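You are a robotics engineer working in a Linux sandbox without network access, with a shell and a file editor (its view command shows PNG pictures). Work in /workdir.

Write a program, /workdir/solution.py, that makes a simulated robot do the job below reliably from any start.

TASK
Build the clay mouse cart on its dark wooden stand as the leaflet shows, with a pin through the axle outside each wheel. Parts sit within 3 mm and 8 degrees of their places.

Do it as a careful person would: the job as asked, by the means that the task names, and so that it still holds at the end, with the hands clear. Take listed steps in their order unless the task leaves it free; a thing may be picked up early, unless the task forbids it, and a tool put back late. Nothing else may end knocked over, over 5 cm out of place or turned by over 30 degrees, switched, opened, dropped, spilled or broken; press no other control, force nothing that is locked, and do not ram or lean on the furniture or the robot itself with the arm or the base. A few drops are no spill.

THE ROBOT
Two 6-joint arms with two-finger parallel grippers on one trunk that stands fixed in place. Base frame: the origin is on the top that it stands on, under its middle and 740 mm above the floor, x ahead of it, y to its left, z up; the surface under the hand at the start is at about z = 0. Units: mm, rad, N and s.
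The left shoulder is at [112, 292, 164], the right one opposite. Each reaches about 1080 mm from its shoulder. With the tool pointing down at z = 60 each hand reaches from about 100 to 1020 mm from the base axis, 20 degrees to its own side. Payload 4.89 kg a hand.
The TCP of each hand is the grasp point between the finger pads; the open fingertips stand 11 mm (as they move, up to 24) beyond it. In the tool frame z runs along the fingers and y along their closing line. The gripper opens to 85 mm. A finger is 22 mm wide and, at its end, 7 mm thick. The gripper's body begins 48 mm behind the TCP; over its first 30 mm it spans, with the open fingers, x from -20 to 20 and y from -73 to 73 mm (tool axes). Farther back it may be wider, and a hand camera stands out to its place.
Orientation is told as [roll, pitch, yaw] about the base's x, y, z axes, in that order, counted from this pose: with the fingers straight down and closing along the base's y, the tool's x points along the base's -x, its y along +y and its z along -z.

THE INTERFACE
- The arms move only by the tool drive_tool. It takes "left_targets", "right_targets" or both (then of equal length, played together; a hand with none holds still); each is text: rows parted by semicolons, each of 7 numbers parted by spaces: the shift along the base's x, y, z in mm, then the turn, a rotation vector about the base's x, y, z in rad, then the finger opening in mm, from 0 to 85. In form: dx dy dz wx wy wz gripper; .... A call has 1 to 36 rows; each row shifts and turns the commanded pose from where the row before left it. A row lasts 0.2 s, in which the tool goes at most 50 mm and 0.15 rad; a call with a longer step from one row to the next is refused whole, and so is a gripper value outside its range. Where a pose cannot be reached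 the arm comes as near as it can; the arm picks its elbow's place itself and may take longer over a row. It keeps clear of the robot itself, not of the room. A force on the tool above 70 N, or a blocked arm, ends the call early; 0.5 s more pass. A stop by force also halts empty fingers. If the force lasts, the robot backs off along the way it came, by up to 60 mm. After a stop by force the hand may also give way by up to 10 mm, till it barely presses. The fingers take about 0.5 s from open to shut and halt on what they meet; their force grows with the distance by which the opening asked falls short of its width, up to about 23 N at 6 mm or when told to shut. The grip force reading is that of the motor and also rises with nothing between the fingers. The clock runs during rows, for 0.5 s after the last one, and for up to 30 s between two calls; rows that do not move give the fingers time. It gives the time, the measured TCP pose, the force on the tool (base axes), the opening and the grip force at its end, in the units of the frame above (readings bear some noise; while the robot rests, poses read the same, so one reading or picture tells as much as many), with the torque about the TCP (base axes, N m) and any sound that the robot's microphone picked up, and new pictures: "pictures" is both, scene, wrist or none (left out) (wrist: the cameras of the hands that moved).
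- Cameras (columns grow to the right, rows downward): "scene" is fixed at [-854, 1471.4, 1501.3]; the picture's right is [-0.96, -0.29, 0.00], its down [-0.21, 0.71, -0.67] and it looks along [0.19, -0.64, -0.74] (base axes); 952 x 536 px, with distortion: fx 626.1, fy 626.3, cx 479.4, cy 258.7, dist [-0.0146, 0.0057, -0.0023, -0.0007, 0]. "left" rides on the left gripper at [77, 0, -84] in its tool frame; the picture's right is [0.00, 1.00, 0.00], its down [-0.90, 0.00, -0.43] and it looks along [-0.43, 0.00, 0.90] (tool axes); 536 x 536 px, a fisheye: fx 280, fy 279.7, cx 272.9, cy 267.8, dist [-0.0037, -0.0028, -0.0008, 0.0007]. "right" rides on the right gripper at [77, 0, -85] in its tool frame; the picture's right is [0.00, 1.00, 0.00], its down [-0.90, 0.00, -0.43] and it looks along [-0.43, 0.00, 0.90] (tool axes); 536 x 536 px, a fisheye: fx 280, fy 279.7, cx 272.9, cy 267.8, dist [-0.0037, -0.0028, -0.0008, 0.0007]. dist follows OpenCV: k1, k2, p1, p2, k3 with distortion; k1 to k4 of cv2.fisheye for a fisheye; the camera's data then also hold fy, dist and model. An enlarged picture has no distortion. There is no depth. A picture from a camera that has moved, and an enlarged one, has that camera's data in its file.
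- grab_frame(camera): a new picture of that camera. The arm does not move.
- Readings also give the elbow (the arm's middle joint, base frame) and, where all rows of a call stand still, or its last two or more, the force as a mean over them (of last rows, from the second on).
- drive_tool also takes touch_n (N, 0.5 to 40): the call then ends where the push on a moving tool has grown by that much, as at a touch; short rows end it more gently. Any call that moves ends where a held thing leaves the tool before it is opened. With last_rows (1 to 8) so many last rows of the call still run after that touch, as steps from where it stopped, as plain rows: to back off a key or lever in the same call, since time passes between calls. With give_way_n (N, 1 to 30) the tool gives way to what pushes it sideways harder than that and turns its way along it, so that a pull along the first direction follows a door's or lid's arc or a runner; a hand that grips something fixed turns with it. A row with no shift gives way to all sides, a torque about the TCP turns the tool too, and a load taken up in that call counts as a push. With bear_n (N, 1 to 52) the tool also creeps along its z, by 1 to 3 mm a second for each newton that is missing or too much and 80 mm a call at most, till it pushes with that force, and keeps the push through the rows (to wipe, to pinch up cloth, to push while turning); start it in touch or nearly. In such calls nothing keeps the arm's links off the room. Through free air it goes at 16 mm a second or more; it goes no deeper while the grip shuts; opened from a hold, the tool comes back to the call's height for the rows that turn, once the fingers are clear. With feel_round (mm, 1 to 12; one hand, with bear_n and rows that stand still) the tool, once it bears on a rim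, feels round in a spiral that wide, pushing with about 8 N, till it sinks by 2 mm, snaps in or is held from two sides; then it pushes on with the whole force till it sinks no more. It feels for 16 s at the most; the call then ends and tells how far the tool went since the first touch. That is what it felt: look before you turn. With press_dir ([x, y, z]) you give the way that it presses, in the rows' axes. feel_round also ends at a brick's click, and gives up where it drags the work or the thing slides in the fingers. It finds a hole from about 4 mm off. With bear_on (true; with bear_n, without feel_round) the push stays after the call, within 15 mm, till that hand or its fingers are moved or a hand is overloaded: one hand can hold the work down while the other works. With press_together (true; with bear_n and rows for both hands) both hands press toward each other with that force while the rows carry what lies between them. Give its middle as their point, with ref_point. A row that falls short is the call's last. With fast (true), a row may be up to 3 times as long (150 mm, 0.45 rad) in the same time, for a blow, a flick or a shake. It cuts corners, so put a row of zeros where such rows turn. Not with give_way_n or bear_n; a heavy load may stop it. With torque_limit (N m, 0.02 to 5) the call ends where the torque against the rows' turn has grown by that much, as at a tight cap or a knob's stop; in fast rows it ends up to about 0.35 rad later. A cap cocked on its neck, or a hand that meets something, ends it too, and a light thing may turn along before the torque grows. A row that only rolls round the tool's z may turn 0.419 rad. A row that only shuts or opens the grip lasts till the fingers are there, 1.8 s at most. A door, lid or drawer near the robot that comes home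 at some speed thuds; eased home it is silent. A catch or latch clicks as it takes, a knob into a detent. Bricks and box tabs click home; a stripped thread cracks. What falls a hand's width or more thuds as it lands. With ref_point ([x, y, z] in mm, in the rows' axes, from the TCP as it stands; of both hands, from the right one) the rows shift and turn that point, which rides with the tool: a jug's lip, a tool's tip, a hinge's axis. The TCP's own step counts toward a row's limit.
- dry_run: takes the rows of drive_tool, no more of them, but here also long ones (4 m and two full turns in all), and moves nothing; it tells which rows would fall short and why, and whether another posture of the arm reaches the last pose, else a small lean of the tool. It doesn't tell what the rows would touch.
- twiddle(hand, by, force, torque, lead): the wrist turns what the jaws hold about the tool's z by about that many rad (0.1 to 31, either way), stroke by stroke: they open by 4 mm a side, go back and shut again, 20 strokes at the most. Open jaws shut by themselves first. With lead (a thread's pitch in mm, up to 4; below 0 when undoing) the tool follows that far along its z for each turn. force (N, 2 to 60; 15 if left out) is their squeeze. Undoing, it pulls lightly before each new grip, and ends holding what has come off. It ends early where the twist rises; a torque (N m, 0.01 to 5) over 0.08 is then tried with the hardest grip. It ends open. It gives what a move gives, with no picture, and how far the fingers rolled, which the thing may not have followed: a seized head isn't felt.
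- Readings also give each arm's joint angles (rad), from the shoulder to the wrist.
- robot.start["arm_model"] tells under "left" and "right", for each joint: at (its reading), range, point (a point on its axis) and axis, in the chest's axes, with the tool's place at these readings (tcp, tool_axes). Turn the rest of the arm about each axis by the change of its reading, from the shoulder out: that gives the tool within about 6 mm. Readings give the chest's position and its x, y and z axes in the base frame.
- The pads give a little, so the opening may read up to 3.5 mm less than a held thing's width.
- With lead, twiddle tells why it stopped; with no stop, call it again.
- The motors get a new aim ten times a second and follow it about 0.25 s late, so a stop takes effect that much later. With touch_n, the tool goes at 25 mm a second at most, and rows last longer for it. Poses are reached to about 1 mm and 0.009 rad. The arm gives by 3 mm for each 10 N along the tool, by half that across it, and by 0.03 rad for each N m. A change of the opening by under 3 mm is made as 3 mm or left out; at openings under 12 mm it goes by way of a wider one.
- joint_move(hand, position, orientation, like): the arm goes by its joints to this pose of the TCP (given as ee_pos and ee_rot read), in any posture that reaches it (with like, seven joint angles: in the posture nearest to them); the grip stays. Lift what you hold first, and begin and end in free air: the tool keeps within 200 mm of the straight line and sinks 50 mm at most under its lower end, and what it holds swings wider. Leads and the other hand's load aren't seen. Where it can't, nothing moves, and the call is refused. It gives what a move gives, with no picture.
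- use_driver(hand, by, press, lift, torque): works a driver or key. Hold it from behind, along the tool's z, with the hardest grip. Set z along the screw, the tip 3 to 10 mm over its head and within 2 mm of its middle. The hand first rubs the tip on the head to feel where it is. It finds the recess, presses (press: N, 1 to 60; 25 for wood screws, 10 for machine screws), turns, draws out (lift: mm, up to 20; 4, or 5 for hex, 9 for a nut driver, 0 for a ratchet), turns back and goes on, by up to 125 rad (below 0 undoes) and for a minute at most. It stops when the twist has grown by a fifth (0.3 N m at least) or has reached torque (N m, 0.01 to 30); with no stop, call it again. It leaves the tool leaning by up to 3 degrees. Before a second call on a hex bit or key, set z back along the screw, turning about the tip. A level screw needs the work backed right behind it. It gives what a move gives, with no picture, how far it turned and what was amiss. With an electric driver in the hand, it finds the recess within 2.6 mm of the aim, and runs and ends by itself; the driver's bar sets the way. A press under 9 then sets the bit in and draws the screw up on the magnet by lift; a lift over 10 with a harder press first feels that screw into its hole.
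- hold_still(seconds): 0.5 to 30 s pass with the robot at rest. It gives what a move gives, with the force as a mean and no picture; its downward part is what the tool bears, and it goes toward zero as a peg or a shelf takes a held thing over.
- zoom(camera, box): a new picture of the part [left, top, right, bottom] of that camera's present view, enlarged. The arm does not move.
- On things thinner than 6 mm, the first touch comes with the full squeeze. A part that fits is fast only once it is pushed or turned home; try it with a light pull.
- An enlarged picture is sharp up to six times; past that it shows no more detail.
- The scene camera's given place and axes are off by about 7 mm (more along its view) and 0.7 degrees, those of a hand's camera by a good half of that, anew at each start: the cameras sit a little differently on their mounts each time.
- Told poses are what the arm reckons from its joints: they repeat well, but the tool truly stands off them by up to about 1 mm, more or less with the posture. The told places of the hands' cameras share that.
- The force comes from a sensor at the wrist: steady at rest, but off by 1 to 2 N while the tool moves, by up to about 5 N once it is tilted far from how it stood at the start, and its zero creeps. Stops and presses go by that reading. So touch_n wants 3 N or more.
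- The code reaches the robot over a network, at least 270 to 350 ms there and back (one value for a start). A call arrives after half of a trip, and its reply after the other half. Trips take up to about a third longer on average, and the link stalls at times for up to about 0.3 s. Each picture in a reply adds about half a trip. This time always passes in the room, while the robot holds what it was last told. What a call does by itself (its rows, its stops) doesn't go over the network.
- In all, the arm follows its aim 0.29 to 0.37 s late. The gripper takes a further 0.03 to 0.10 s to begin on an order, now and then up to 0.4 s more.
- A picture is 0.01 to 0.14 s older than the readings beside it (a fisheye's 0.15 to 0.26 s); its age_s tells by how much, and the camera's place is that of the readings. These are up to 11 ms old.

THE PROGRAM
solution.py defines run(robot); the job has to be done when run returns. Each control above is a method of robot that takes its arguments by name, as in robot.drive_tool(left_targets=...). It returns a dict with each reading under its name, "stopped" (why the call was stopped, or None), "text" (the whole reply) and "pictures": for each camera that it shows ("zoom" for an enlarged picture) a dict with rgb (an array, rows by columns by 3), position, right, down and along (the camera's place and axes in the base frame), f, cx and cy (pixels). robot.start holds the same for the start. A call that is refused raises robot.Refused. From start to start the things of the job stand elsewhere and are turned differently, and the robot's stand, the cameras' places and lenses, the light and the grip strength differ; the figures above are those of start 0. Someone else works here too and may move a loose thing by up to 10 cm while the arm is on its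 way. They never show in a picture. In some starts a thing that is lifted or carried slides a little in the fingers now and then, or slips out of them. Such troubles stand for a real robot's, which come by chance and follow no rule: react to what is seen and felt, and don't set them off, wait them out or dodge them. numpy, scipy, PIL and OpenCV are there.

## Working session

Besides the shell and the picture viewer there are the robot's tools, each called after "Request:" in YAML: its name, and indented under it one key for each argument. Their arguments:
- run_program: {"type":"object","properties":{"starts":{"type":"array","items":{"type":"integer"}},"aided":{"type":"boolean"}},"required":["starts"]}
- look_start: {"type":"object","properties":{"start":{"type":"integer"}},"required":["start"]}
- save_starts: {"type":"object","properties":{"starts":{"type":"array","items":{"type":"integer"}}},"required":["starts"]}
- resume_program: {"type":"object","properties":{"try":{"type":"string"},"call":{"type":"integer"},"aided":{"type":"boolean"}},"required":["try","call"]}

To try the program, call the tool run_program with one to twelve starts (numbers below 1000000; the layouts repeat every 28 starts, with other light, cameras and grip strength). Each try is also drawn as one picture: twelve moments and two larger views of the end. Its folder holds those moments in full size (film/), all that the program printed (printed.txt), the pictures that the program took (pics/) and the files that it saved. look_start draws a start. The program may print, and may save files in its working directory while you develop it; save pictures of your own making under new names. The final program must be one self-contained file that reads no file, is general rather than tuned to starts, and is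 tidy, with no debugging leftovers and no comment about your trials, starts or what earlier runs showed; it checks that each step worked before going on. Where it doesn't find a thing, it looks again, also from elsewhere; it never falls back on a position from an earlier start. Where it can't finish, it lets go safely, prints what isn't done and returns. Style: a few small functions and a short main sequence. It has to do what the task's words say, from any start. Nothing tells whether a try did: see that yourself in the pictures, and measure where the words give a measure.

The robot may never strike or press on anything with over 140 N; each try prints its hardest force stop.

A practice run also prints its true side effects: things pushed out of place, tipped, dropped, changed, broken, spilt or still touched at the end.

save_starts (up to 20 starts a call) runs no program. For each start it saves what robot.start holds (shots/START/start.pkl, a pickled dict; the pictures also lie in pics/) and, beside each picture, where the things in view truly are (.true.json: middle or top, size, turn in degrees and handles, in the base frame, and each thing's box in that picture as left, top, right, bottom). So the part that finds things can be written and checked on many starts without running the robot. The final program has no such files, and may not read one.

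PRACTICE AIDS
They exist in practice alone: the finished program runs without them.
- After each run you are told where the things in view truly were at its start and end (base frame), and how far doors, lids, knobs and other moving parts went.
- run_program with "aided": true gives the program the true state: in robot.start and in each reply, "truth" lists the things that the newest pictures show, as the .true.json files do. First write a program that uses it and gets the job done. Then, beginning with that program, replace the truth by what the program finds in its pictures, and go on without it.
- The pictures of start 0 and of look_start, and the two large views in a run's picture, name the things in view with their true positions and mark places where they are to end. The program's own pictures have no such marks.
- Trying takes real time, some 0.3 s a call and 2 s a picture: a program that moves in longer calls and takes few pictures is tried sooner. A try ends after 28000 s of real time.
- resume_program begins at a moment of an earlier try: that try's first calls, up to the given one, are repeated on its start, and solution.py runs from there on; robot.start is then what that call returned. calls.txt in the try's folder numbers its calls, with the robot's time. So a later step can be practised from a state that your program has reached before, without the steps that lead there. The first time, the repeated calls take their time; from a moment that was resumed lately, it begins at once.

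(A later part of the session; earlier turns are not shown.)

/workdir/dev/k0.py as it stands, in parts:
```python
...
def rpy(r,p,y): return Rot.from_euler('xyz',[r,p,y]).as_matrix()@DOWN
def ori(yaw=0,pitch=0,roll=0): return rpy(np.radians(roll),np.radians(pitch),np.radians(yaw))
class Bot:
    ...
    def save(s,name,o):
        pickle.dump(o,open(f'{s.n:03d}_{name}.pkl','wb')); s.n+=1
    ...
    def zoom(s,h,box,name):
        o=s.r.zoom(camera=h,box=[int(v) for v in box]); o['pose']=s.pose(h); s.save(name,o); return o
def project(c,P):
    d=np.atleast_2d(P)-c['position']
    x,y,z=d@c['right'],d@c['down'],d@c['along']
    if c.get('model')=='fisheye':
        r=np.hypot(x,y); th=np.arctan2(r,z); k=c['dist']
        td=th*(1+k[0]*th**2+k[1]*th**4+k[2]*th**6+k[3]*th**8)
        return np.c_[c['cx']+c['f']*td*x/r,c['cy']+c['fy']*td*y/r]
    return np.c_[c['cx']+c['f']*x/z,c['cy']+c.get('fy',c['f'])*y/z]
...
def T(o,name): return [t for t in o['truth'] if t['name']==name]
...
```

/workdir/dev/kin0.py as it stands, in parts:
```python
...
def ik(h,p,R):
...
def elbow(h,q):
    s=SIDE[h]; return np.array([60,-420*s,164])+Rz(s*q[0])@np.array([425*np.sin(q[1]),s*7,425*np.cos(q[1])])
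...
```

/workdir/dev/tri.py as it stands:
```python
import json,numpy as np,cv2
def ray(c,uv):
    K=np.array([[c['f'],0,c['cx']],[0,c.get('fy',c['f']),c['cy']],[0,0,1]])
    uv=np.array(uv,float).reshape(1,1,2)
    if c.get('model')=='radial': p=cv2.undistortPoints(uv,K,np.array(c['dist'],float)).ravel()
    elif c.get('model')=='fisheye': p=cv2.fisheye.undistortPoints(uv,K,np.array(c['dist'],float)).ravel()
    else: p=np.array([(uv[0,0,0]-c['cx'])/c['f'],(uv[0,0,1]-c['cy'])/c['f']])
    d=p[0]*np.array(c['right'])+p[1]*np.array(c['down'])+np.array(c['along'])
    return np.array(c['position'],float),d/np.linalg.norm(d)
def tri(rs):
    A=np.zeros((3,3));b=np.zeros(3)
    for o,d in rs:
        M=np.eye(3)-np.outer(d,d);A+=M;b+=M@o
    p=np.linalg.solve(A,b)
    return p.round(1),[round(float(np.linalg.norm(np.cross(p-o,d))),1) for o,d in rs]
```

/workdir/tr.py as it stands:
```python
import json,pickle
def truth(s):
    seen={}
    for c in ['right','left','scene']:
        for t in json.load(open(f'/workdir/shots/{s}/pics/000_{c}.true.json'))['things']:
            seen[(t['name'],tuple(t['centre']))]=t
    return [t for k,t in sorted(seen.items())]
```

View /workdir/pics/a.png

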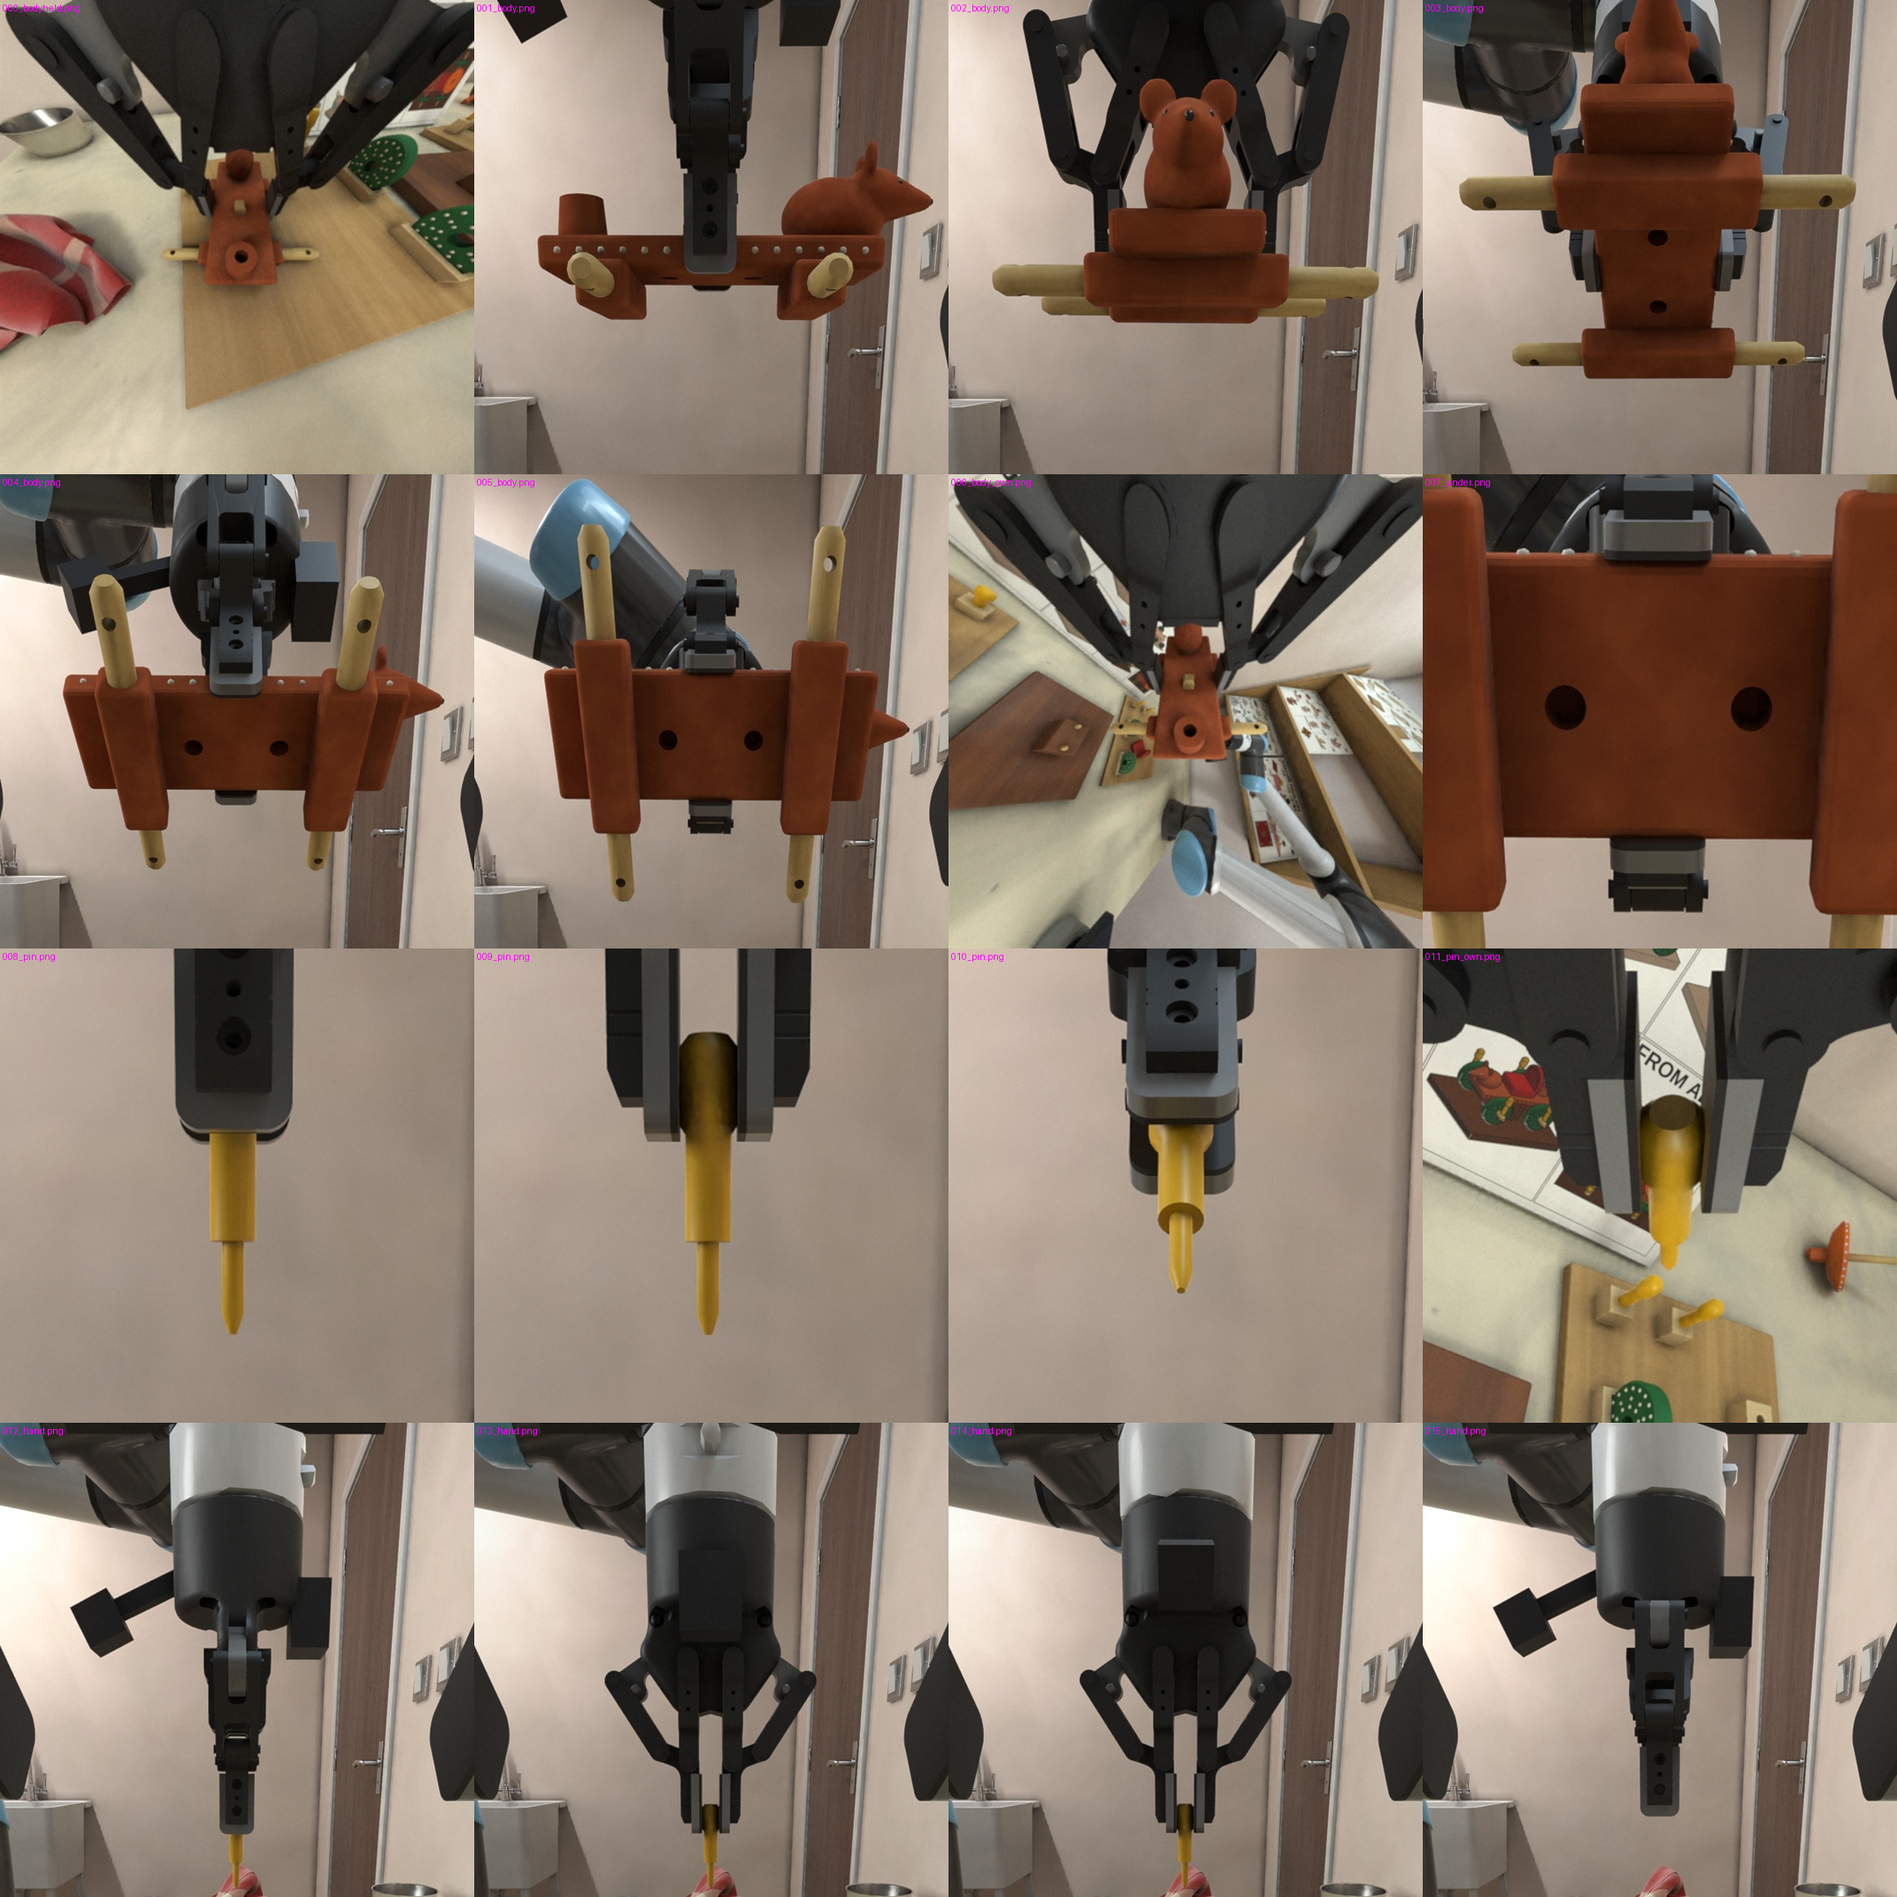

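View /workdir/pics/b.png

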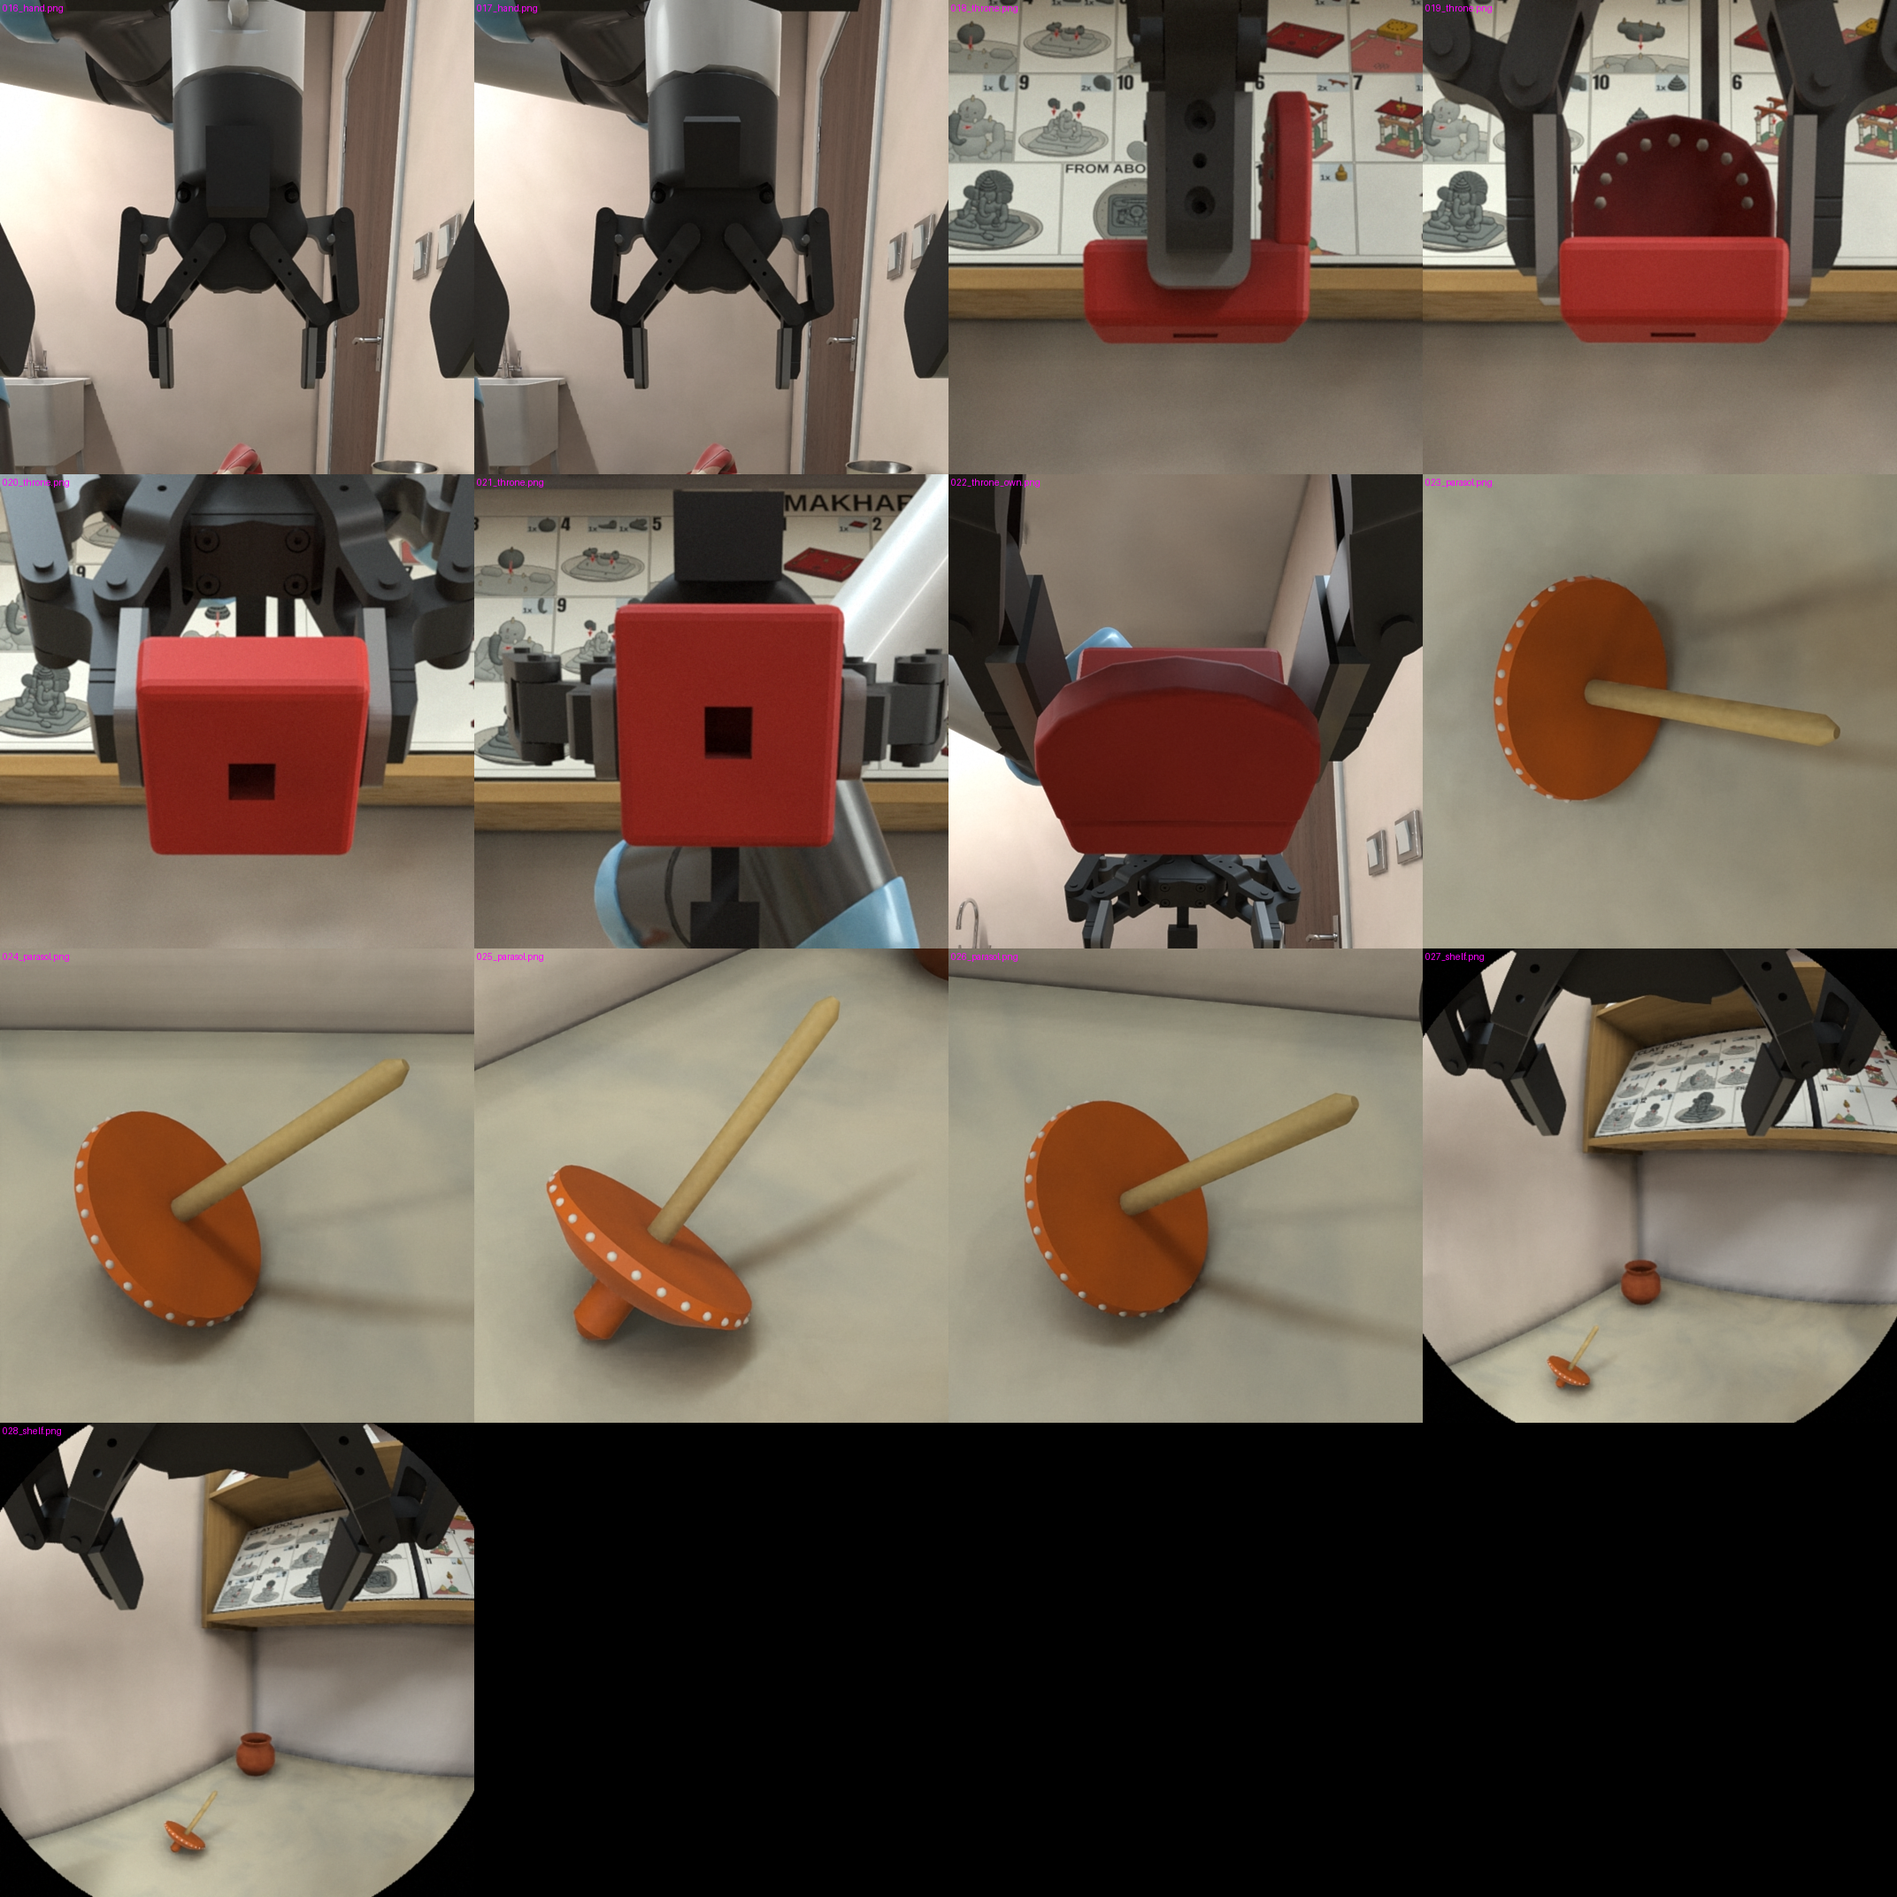

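```bash
cd /workdir; python3 -c "
import sys,glob,pickle; sys.path.insert(0,'dev')
from tri import *
from PIL import Image
np.set_printoptions(precision=2,suppress=True)
fs=sorted(glob.glob('runs/006_start11/pics/*zoom.png'))[:11]
a0=None
for f in fs:
    a=np.float32(Image.open(f).convert('L')); c=json.load(open(f[:-3]+'json'))
    if a0 is None: a0=a; c0=c
    w=np.eye(2,3,dtype=np.float32)
    sh=cv2.phaseCorrelate(a0,a,cv2.createHanningWindow((536,536),cv2.CV_32F))[0]
    o,d=ray(c0,(268,268)); P=o+d*(30-o[2])/d[2]; v=P-np.array(c['position'])
    print(f[-12:],c['position'],np.array(sh),np.array([c['cx']+c['f']*(v@c['right'])/(v@c['along'])-268,c['cy']+c['f']*(v@c['down'])/(v@c['along'])-268]),c['f'],np.linalg.norm(v))
im=Image.new('RGB',(2144,1072))
for i,k in enumerate(('027','028')): im.paste(Image.open(f'runs/006_start11/{k}_shelf.png').resize((1072,1072),Image.LANCZOS),(i*1072,0))
im.resize((1608,804)).save('pics/a.png')
"
```

```text
005_zoom.png [323.0, 400.8, 383.7] [0. 0.] [ 0.02 -0.  ] 1442.6 381.7694542842017
007_zoom.png [323.9, 400.7, 383.7] [-0.58 -3.87] [-0.08 -3.03] 1442.6 381.43200377337683
009_zoom.png [324.9, 401.0, 383.5] [-1.11 -7.71] [-1.02 -6.64] 1442.6 380.9089659411859
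012_zoom.png [324.9, 401.0, 383.5] [-1.1  -7.73] [-1.02 -6.64] 1442.6 380.9089659411859
014_zoom.png [324.9, 401.0, 383.5] [-1.13 -7.31] [-0.89 -6.65] 1442.6 380.9089659411859
016_zoom.png [324.9, 401.0, 383.5] [-1.12 -7.68] [-1.02 -6.65] 1442.6 380.9089659411859
019_zoom.png [324.9, 401.0, 383.5] [-1.12 -7.73] [-1.02 -6.64] 1442.6 380.9089659411859
021_zoom.png [345.5, 400.9, 383.2] [ -0.55 -86.12] [ -3.78 -81.02] 1442.6 373.6469948051401
023_zoom.png [325.3, 400.8, 382.7] [-0.89 -8.2 ] [-0.72 -7.65] 1442.6 380.00433744418456
026_zoom.png [325.4, 400.7, 363.0] [-7.56 13.16] [-6.06 21.18] 1442.6 361.7470846214205
028_zoom.png [325.4, 400.8, 383.1] [-0.77 -9.7 ] [-0.73 -8.66] 1442.6 380.3394638894251
```

View /workdir/pics/a.png

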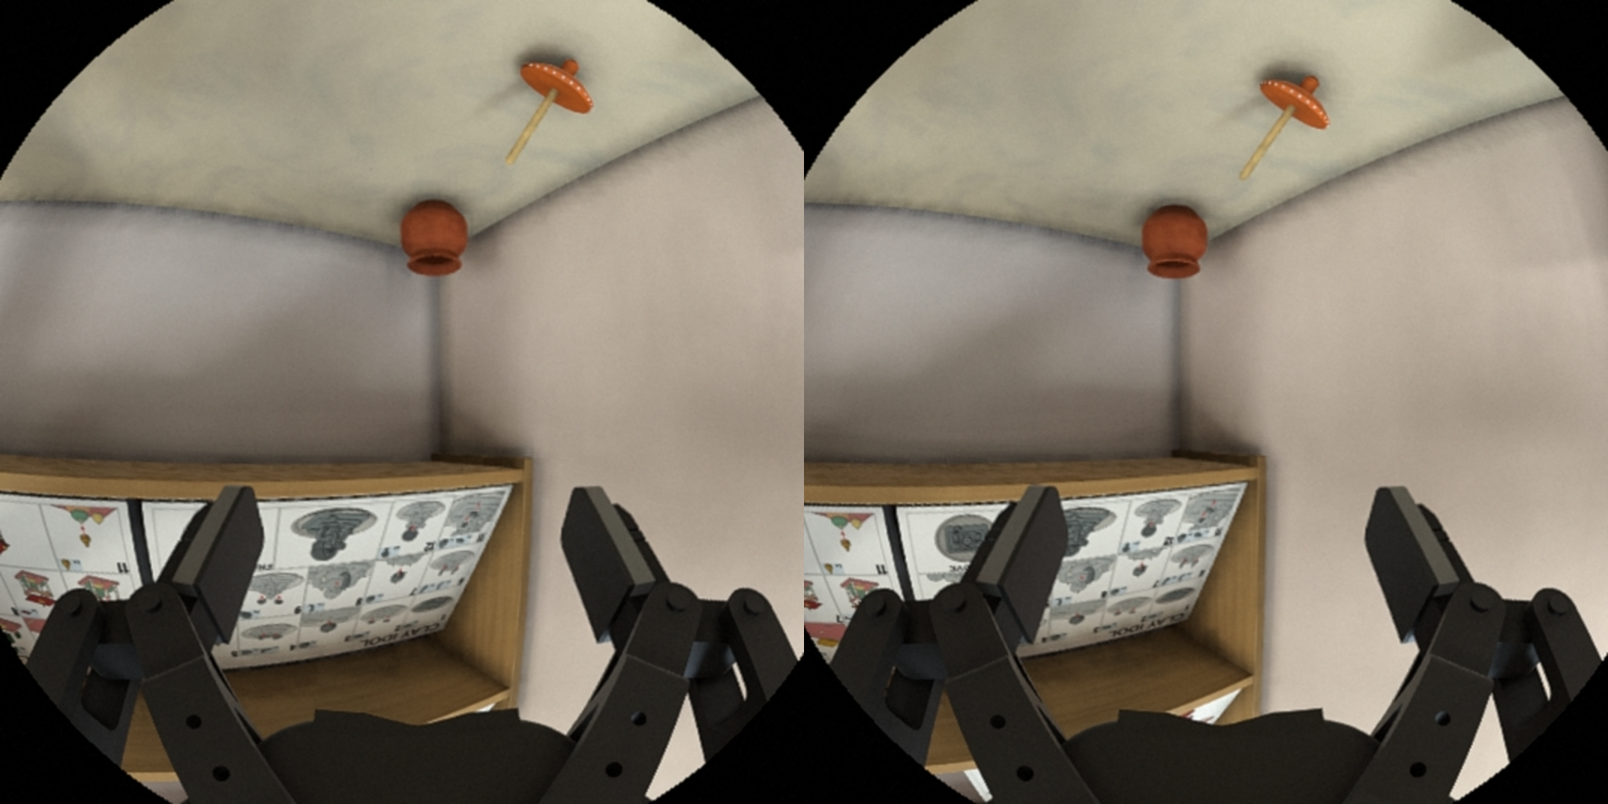

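```bash
cd /workdir; python3 -c "
import sys,glob,pickle; sys.path.insert(0,'dev')
from tri import *
np.set_printoptions(precision=0,suppress=True)
c=pickle.load(open('runs/006_start11/027_shelf.pkl','rb'))['pictures']['right']
def on(uv,ax,val):
    o,d=ray(c,np.array(uv)/1.5); return o+d*(val-o[ax])/d[ax]
print(c['position'])
for uv in ((750,100),(600,168),(480,236),(390,245),(200,210),(30,201)): print(uv,on(uv,2,0))
xw=on((600,168),2,0)[0]; yw=on((200,210),2,0)[1]
print(on((440,455),0,xw),on((440,455),1,yw),on((530,457),0,xw),on((530,457),0,xw-10),on((530,457),0,xw-25))
print('pot',on((434,225),2,30),on((434,262),2,80))
c2=pickle.load(open('runs/006_start11/028_shelf.pkl','rb'))['pictures']['right']
print(tri([ray(c,np.array((530,457))/1.5),ray(c2,np.array((1265-804,456))/1.5)]))
"; cat dev/lib0.py dev/kin0.py > dev/k0.py; python3 -c "
import sys; sys.path.insert(0,'/workdir/dev')
from k0 import *
for p,R in (([563.7-1.3,-403.3+63.1,167.1-15.6],Rot.from_rotvec(np.radians([-4.66,11.56,-33.31])).as_matrix()@ori(45,-25)),([218+28.5,-150.2+47.4,159.1+12.4],Rot.from_rotvec(np.radians([-19.09,19.66,-40.61])).as_matrix()@ori(90,-25))):
    q=ik('right',p,R); print(q.round(2),elbow('right',q).round(), (np.array(p)-242*R[:,2]).round())
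"

```

```text
[ 395. -153.  326.]
(750, 100) [ 801. -165.    0.]
(600, 168) [ 802. -383.    0.]
(480, 236) [ 808. -635.    0.]
(390, 245) [ 698. -744.    0.]
(200, 210) [ 375. -738.    0.]
(30, 201) [  89. -739.    0.]
[ 802. -751.  358.] [ 793. -738.  357.] [ 802. -539.  354.] [ 792. -530.  354.] [ 777. -516.  353.]
pot [ 693. -599.   30.] [ 704. -617.   80.]
(array([ 787., -526.,  353.]), [0.2, 0.2])
[-0.16  0.03  2.14  2.37  1.47 -0.34] [  75. -415.  589.] [ 511. -356.  387.]
[ 0.53 -0.3   2.28  1.93  1.38 -0.28] [ -53. -478.  569.] [ 279. -136.  409.]
```

```bash
cd /workdir; cat > dev/col.py <<'E'
import sys; sys.path.insert(0,'/workdir/dev'); sys.path.insert(0,'/workdir')
from k0 import *
from tr import truth
np.set_printoptions(precision=2,suppress=True,linewidth=200)
def samp(c,P,r=1):
    u,v=np.round(project(c,P)[0]).astype(int)
    if not (8<u<528 and 8<v<300) or np.hypot(u-272,v-268)>285: return None
    return np.median(c['rgb'][v-r:v+r+1,u-r:u+r+1].reshape(-1,3),0)
D={}
for s in list(range(30))+[56]:
    d=pickle.load(open(f'/workdir/shots/{s}/start.pkl','rb')); T=truth(s)
    for h in ('left','right'):
        c=d['pictures'][h]; img=c['rgb'][:300].reshape(-1,3).astype(float)
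        img=img[img.min(1)>40]; sat=1-img.min(1)/img.max(1); w=np.median(img[sat<np.percentile(sat,40)],0)
        for t in T:
            P=np.array(t['centre']); n=t['name']
            if n=='wooden cart stand': P=P+[55,-40,-20]
            elif n=='green wheel': P=P+[0,0,15]
            elif n=='yellow pin': P=P+[0,0,20]
            elif n=='orange parasol':
                u,v=project(c,P)[0].astype(int); continue
            elif n=='parasol board': P=P+[-10,0,-5]
            elif n not in ('red throne','cart body'): continue
            v=samp(c,P)
            if v is not None: D.setdefault(n,[]).append((v,w,s))
        D.setdefault('white',[]).append((w,w,s))
for n,L in D.items():
    V=np.array([a for a,b,s in L])+8; W=np.array([b for a,b,s in L])+8
    for nm,X in (('raw',np.log(V)),('wb',np.log(V/W))):
        f=np.c_[X[:,0]-X[:,1],X[:,1]-X[:,2],X.mean(1)]
        print(n,len(L),nm,'R-G',np.percentile(f[:,0],[0,10,50,90,100]),'G-B',np.percentile(f[:,1],[0,10,50,90,100]),'L',np.percentile(f[:,2],[0,10,50,90,100]))
E
python3 dev/col.py
```

```text
cart body 38 raw R-G [0.55 0.59 0.64 0.68 0.74] G-B [0.34 0.37 0.44 0.49 0.56] L [4.21 4.34 4.51 4.73 4.82]
cart body 38 wb R-G [0.57 0.59 0.61 0.64 0.65] G-B [0.26 0.28 0.31 0.34 0.38] L [-0.96 -0.85 -0.78 -0.67 -0.59]
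green wheel 158 raw R-G [-0.78 -0.69 -0.59 -0.32 -0.11] G-B [0.21 0.37 0.43 0.53 0.66] L [3.46 3.94 4.27 4.55 4.84]
green wheel 158 wb R-G [-0.75 -0.7  -0.62 -0.37 -0.12] G-B [0.09 0.25 0.32 0.42 0.48] L [-1.48 -1.28 -0.98 -0.76 -0.36]
wooden cart stand 55 raw R-G [0.18 0.27 0.35 0.41 0.49] G-B [0.09 0.18 0.25 0.34 0.48] L [3.92 4.14 4.4  4.59 4.85]
wooden cart stand 55 wb R-G [0.22 0.24 0.32 0.37 0.45] G-B [0.03 0.05 0.13 0.23 0.33] L [-1.27 -1.1  -0.91 -0.67 -0.58]
yellow pin 194 raw R-G [-0.04  0.17  0.23  0.29  0.34] G-B [0.04 0.61 1.02 1.37 1.55] L [4.27 4.49 4.79 5.09 5.35]
yellow pin 194 wb R-G [-0.01  0.15  0.2   0.25  0.3 ] G-B [0.   0.49 0.9  1.24 1.39] L [-0.91 -0.7  -0.48 -0.22 -0.05]
white 62 raw R-G [-0.05 -0.02  0.03  0.06  0.11] G-B [0.03 0.07 0.12 0.16 0.19] L [4.92 5.12 5.26 5.42 5.54]
white 62 wb R-G [0. 0. 0. 0. 0.] G-B [0. 0. 0. 0. 0.] L [0. 0. 0. 0. 0.]
parasol board 33 raw R-G [0.12 0.18 0.22 0.54 0.95] G-B [0.08 0.34 0.42 0.53 0.94] L [4.28 4.4  4.71 4.87 5.14]
parasol board 33 wb R-G [0.14 0.16 0.2  0.5  0.92] G-B [-0.05  0.24  0.29  0.4   0.87] L [-0.97 -0.83 -0.56 -0.37 -0.29]
red throne 26 raw R-G [0.94 0.96 1.08 1.18 1.36] G-B [0.   0.02 0.08 0.15 0.23] L [3.63 3.86 4.16 4.33 4.42]
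red throne 26 wb R-G [0.89 0.94 1.05 1.16 1.3 ] G-B [-0.1  -0.08 -0.04  0.03  0.1 ] L [-1.41 -1.32 -1.1  -0.94 -0.84]
```

```bash
cd /workdir; python3 -c "
import sys,glob; sys.path.insert(0,'dev')
from k0 import *
np.set_printoptions(precision=2,suppress=True,linewidth=200)
def m(c,P,Q):
    C=np.c_[c['right'],c['down'],c['along']]; return np.r_[Q.T@(c['position']-P),np.degrees(Rot.from_matrix((np.array([[0,-.9026,-.4305],[1,0,0],[0,-.4305,.9026]])).T@Q.T@C).as_rotvec())]
for h in ('left','right'):
    X=[]
    for s in list(range(30))+[56]:
        d=pickle.load(open(f'shots/{s}/start.pkl','rb')); X.append(m(d['pictures'][h],np.array(d[h+'_ee_pos']),rpy(*d[h+'_ee_rot'])))
    print(h,np.mean(X,0),np.std(X,0))
for r in ('005_start2','006_start11'):
    X=[]
    for f in sorted(glob.glob(f'runs/{r}/*.pkl')):
        o=pickle.load(open(f,'rb')); c=list(o['pictures'].values())[0]; X.append(m(c,*o['pose']))
    print(r,np.mean(X,0),np.std(X,0),len(X))
for s in list(range(30))+[56]:
    d=pickle.load(open(f'shots/{s}/start.pkl','rb')); print(s,[(d['pictures'][h]['f'],d['pictures'][h]['cx']) for h in ('left','right','scene')],end='; ')
"
cat > dev/cls.py <<'E'
import numpy as np,cv2,sys
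from PIL import Image
pts={'runs/005_start2/pics/057_zoom.png':{'body':(340,270),'axle':(410,140),'board':(300,100),'peg':(325,266),'hole':(413,433),'table':(500,60)},
'runs/005_start2/pics/068_zoom.png':{'bodydark':(200,170),'bodymouse':(270,230),'axle':(60,240),'axledark':(30,215),'shadow':(200,90)},
'runs/005_start2/pics/017_zoom.png':{'stand':(270,240),'standdark':(270,120),'plate':(80,200),'peg':(277,220),'table':(100,450)},
'runs/005_start2/pics/029_zoom.png':{'wheel':(270,410),'wheeldark':(200,280),'rack':(270,130),'stand':(100,470)},
'runs/005_start2/pics/034_zoom.png':{'pin':(283,380),'pintop':(283,450),'shank':(283,260),'rack':(283,120),'board':(100,100)},
'runs/005_start2/pics/044_zoom.png':{'seat':(280,240),'dark':(380,330),'side':(380,110)},
'runs/006_start11/025_parasol.png':{'canopy':(400,250),'knob':(395,130),'rim':(366,180),'stick':(230,350),'table':(100,200),'shadow':(330,90)},
'runs/006_start11/023_parasol.png':{'canopy':(400,220),'stick':(230,260),'table':(100,400)},
'runs/006_start11/011_pin_own.png':{'pin':(257,220),'top':(255,350),'head':(255,300),'finger':(330,310),'finger2':(390,400)}}
for f,P in pts.items():
    a=np.array(Image.open(f).convert('RGB')).astype(float)
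    for n,(u,v) in P.items():
        x=np.median(a[v-2:v+3,u-2:u+3].reshape(-1,3),0); l=np.log(x+8); A,B=l[0]-l[1]-.03,l[1]-l[2]-.16
        print(f[-14:],n,x,'hue %.0f mag %.2f L %.2f'%(np.degrees(np.arctan2(B,A)),np.hypot(A,B),l.mean()))
E
echo; python3 dev/cls.py
```

```text
left [ 76.66  -0.16 -83.97  -0.     0.02  -0.  ] [0.56 0.43 0.59 0.05 0.06 0.05]
right [ 77.    -0.11 -83.78  -0.     0.03  -0.01] [0.44 0.37 0.13 0.05 0.06 0.04]
005_start2 [ 77.03   0.27 -84.04  -0.01   0.02   0.03] [0.4  0.4  0.3  0.07 0.07 0.08] 38
006_start11 [ 77.3   -0.06 -84.3    0.04  -0.03   0.02] [0.48 0.4  0.34 0.03 0.04 0.04] 29
0 [(280.0, 272.9), (280.0, 272.9), (626.1, 479.4)]; 1 [(280.0, 272.9), (280.0, 272.9), (567.3, 479.4)]; 2 [(280.0, 272.9), (280.0, 272.9), (520.0, 479.4)]; 3 [(280.0, 272.9), (280.0, 272.9), (461.3, 479.4)]; 4 [(280.0, 272.9), (280.0, 272.9), (597.6, 479.4)]; 5 [(280.0, 272.9), (280.0, 272.9), (529.5, 479.4)]; 6 [(280.0, 272.9), (280.0, 272.9), (530.3, 479.4)]; 7 [(280.0, 272.9), (280.0, 272.9), (731.5, 479.4)]; 8 [(280.0, 272.9), (280.0, 272.9), (492.5, 479.4)]; 9 [(280.0, 272.9), (280.0, 272.9), (732.2, 479.4)]; 10 [(280.0, 272.9), (280.0, 272.9), (676.5, 479.4)]; 11 [(280.0, 272.9), (280.0, 272.9), (615.0, 479.4)]; 12 [(280.0, 272.9), (280.0, 272.9), (694.2, 479.4)]; 13 [(280.0, 272.9), (280.0, 272.9), (533.6, 479.4)]; 14 [(280.0, 272.9), (280.0, 272.9), (610.8, 479.4)]; 15 [(280.0, 272.9), (280.0, 272.9), (459.9, 479.4)]; 16 [(280.0, 272.9), (280.0, 272.9), (574.2, 479.4)]; 17 [(280.0, 272.9), (280.0, 272.9), (657.3, 479.4)]; 18 [(280.0, 272.9), (280.0, 272.9), (614.1, 479.4)]; 19 [(280.0, 272.9), (280.0, 272.9), (598.3, 479.4)]; 20 [(280.0, 272.9), (280.0, 272.9), (633.6, 479.4)]; 21 [(280.0, 272.9), (280.0, 272.9), (614.0, 479.4)]; 22 [(280.0, 272.9),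 (280.0, 272.9), (611.9, 479.4)]; 23 [(280.0, 272.9), (280.0, 272.9), (584.4, 479.4)]; 24 [(280.0, 272.9), (280.0, 272.9), (570.7, 479.4)]; 25 [(280.0, 272.9), (280.0, 272.9), (732.2, 479.4)]; 26 [(280.0, 272.9), (280.0, 272.9), (732.2, 479.4)]; 27 [(280.0, 272.9), (280.0, 272.9), (475.7, 479.4)]; 28 [(280.0, 272.9), (280.0, 272.9), (694.3, 479.4)]; 29 [(280.0, 272.9), (280.0, 272.9), (484.7, 479.4)]; 56 [(280.0, 272.9), (280.0, 272.9), (557.0, 479.4)]; 
s/057_zoom.png body [131.  65.  34.] hue 33 mag 0.73 L 4.32
s/057_zoom.png axle [189. 158.  97.] hue 65 mag 0.33 L 5.02
s/057_zoom.png board [180. 146.  95.] hue 55 mag 0.30 L 4.97
s/057_zoom.png peg [190. 159.  98.] hue 65 mag 0.33 L 5.02
s/057_zoom.png hole [117. 100.  58.] hue 71 mag 0.35 L 4.57
s/057_zoom.png table [223. 212. 176.] hue 45 mag 0.03 L 5.35
s/068_zoom.png bodydark [74. 32. 12.] hue 38 mag 0.87 L 3.70
s/068_zoom.png bodymouse [162.  83.  48.] hue 29 mag 0.68 L 4.56
s/068_zoom.png axle [187. 163. 104.] hue 69 mag 0.28 L 5.04
s/068_zoom.png axledark [102.  79.  41.] hue 64 mag 0.46 L 4.35
s/068_zoom.png shadow [87. 71. 49.] hue 47 mag 0.23 L 4.32
s/017_zoom.png stand [179. 156. 102.] hue 67 mag 0.26 L 5.01
s/017_zoom.png standdark [45. 26. 13.] hue 38 mag 0.52 L 3.51
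s/017_zoom.png plate [91. 64. 47.] hue 21 mag 0.31 L 4.29
s/017_zoom.png peg [127. 105.  63.] hue 64 mag 0.34 L 4.63
s/017_zoom.png table [199. 192. 161.] hue 62 mag 0.01 L 5.25
s/029_zoom.png wheel [ 54. 108.  65.] hue 155 mag 0.72 L 4.39
s/029_zoom.png wheeldark [25. 48. 23.] hue 142 mag 0.71 L 3.65
s/029_zoom.png rack [92. 70. 41.] hue 54 mag 0.38 L 4.28
s/029_zoom.png stand [110.  76.  55.] hue 22 mag 0.34 L 4.45
s/034_zoom.png pin [157. 114.  19.] hue 79 mag 1.38 L 4.40
s/034_zoom.png pintop [216. 171.  43.] hue 80 mag 1.11 L 4.84
s/034_zoom.png shank [130.  91.  14.] hue 77 mag 1.38 L 4.20
s/034_zoom.png rack [101.  81.  52.] hue 54 mag 0.29 L 4.42
s/034_zoom.png board [138. 113.  72.] hue 58 mag 0.30 L 4.72
s/044_zoom.png seat [160.  64.  59.] hue -6 mag 0.82 L 4.54
s/044_zoom.png dark [98. 24. 18.] hue 2 mag 1.17 L 3.80
s/044_zoom.png side [69. 18. 10.] hue 11 mag 1.08 L 3.50
25_parasol.png canopy [149.  76.  34.] hue 42 mag 0.80 L 4.41
25_parasol.png knob [168.  84.  41.] hue 37 mag 0.78 L 4.53
25_parasol.png rim [198. 106.  57.] hue 36 mag 0.69 L 4.75
25_parasol.png stick [185. 162. 108.] hue 66 mag 0.24 L 5.05
25_parasol.png table [169. 165. 145.] hue -101 mag 0.04 L 5.12
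25_parasol.png shadow [79. 73. 62.] hue -19 mag 0.04 L 4.37
23_parasol.png canopy [125.  56.  16.] hue 49 mag 1.08 L 4.08
23_parasol.png stick [158. 133.  81.] hue 66 mag 0.33 L 4.85
23_parasol.png table [113. 100.  81.] hue 22 mag 0.09 L 4.66
11_pin_own.png pin [204. 156.  32.] hue 80 mag 1.27 L 4.72
11_pin_own.png top [67. 53. 25.] hue 69 mag 0.49 L 3.97
11_pin_own.png head [171. 135.  45.] hue 77 mag 0.85 L 4.71
11_pin_own.png finger [117. 115. 109.] hue -97 mag 0.11 L 4.80
11_pin_own.png finger2 [47. 48. 43.] hue -126 mag 0.08 L 3.99
```

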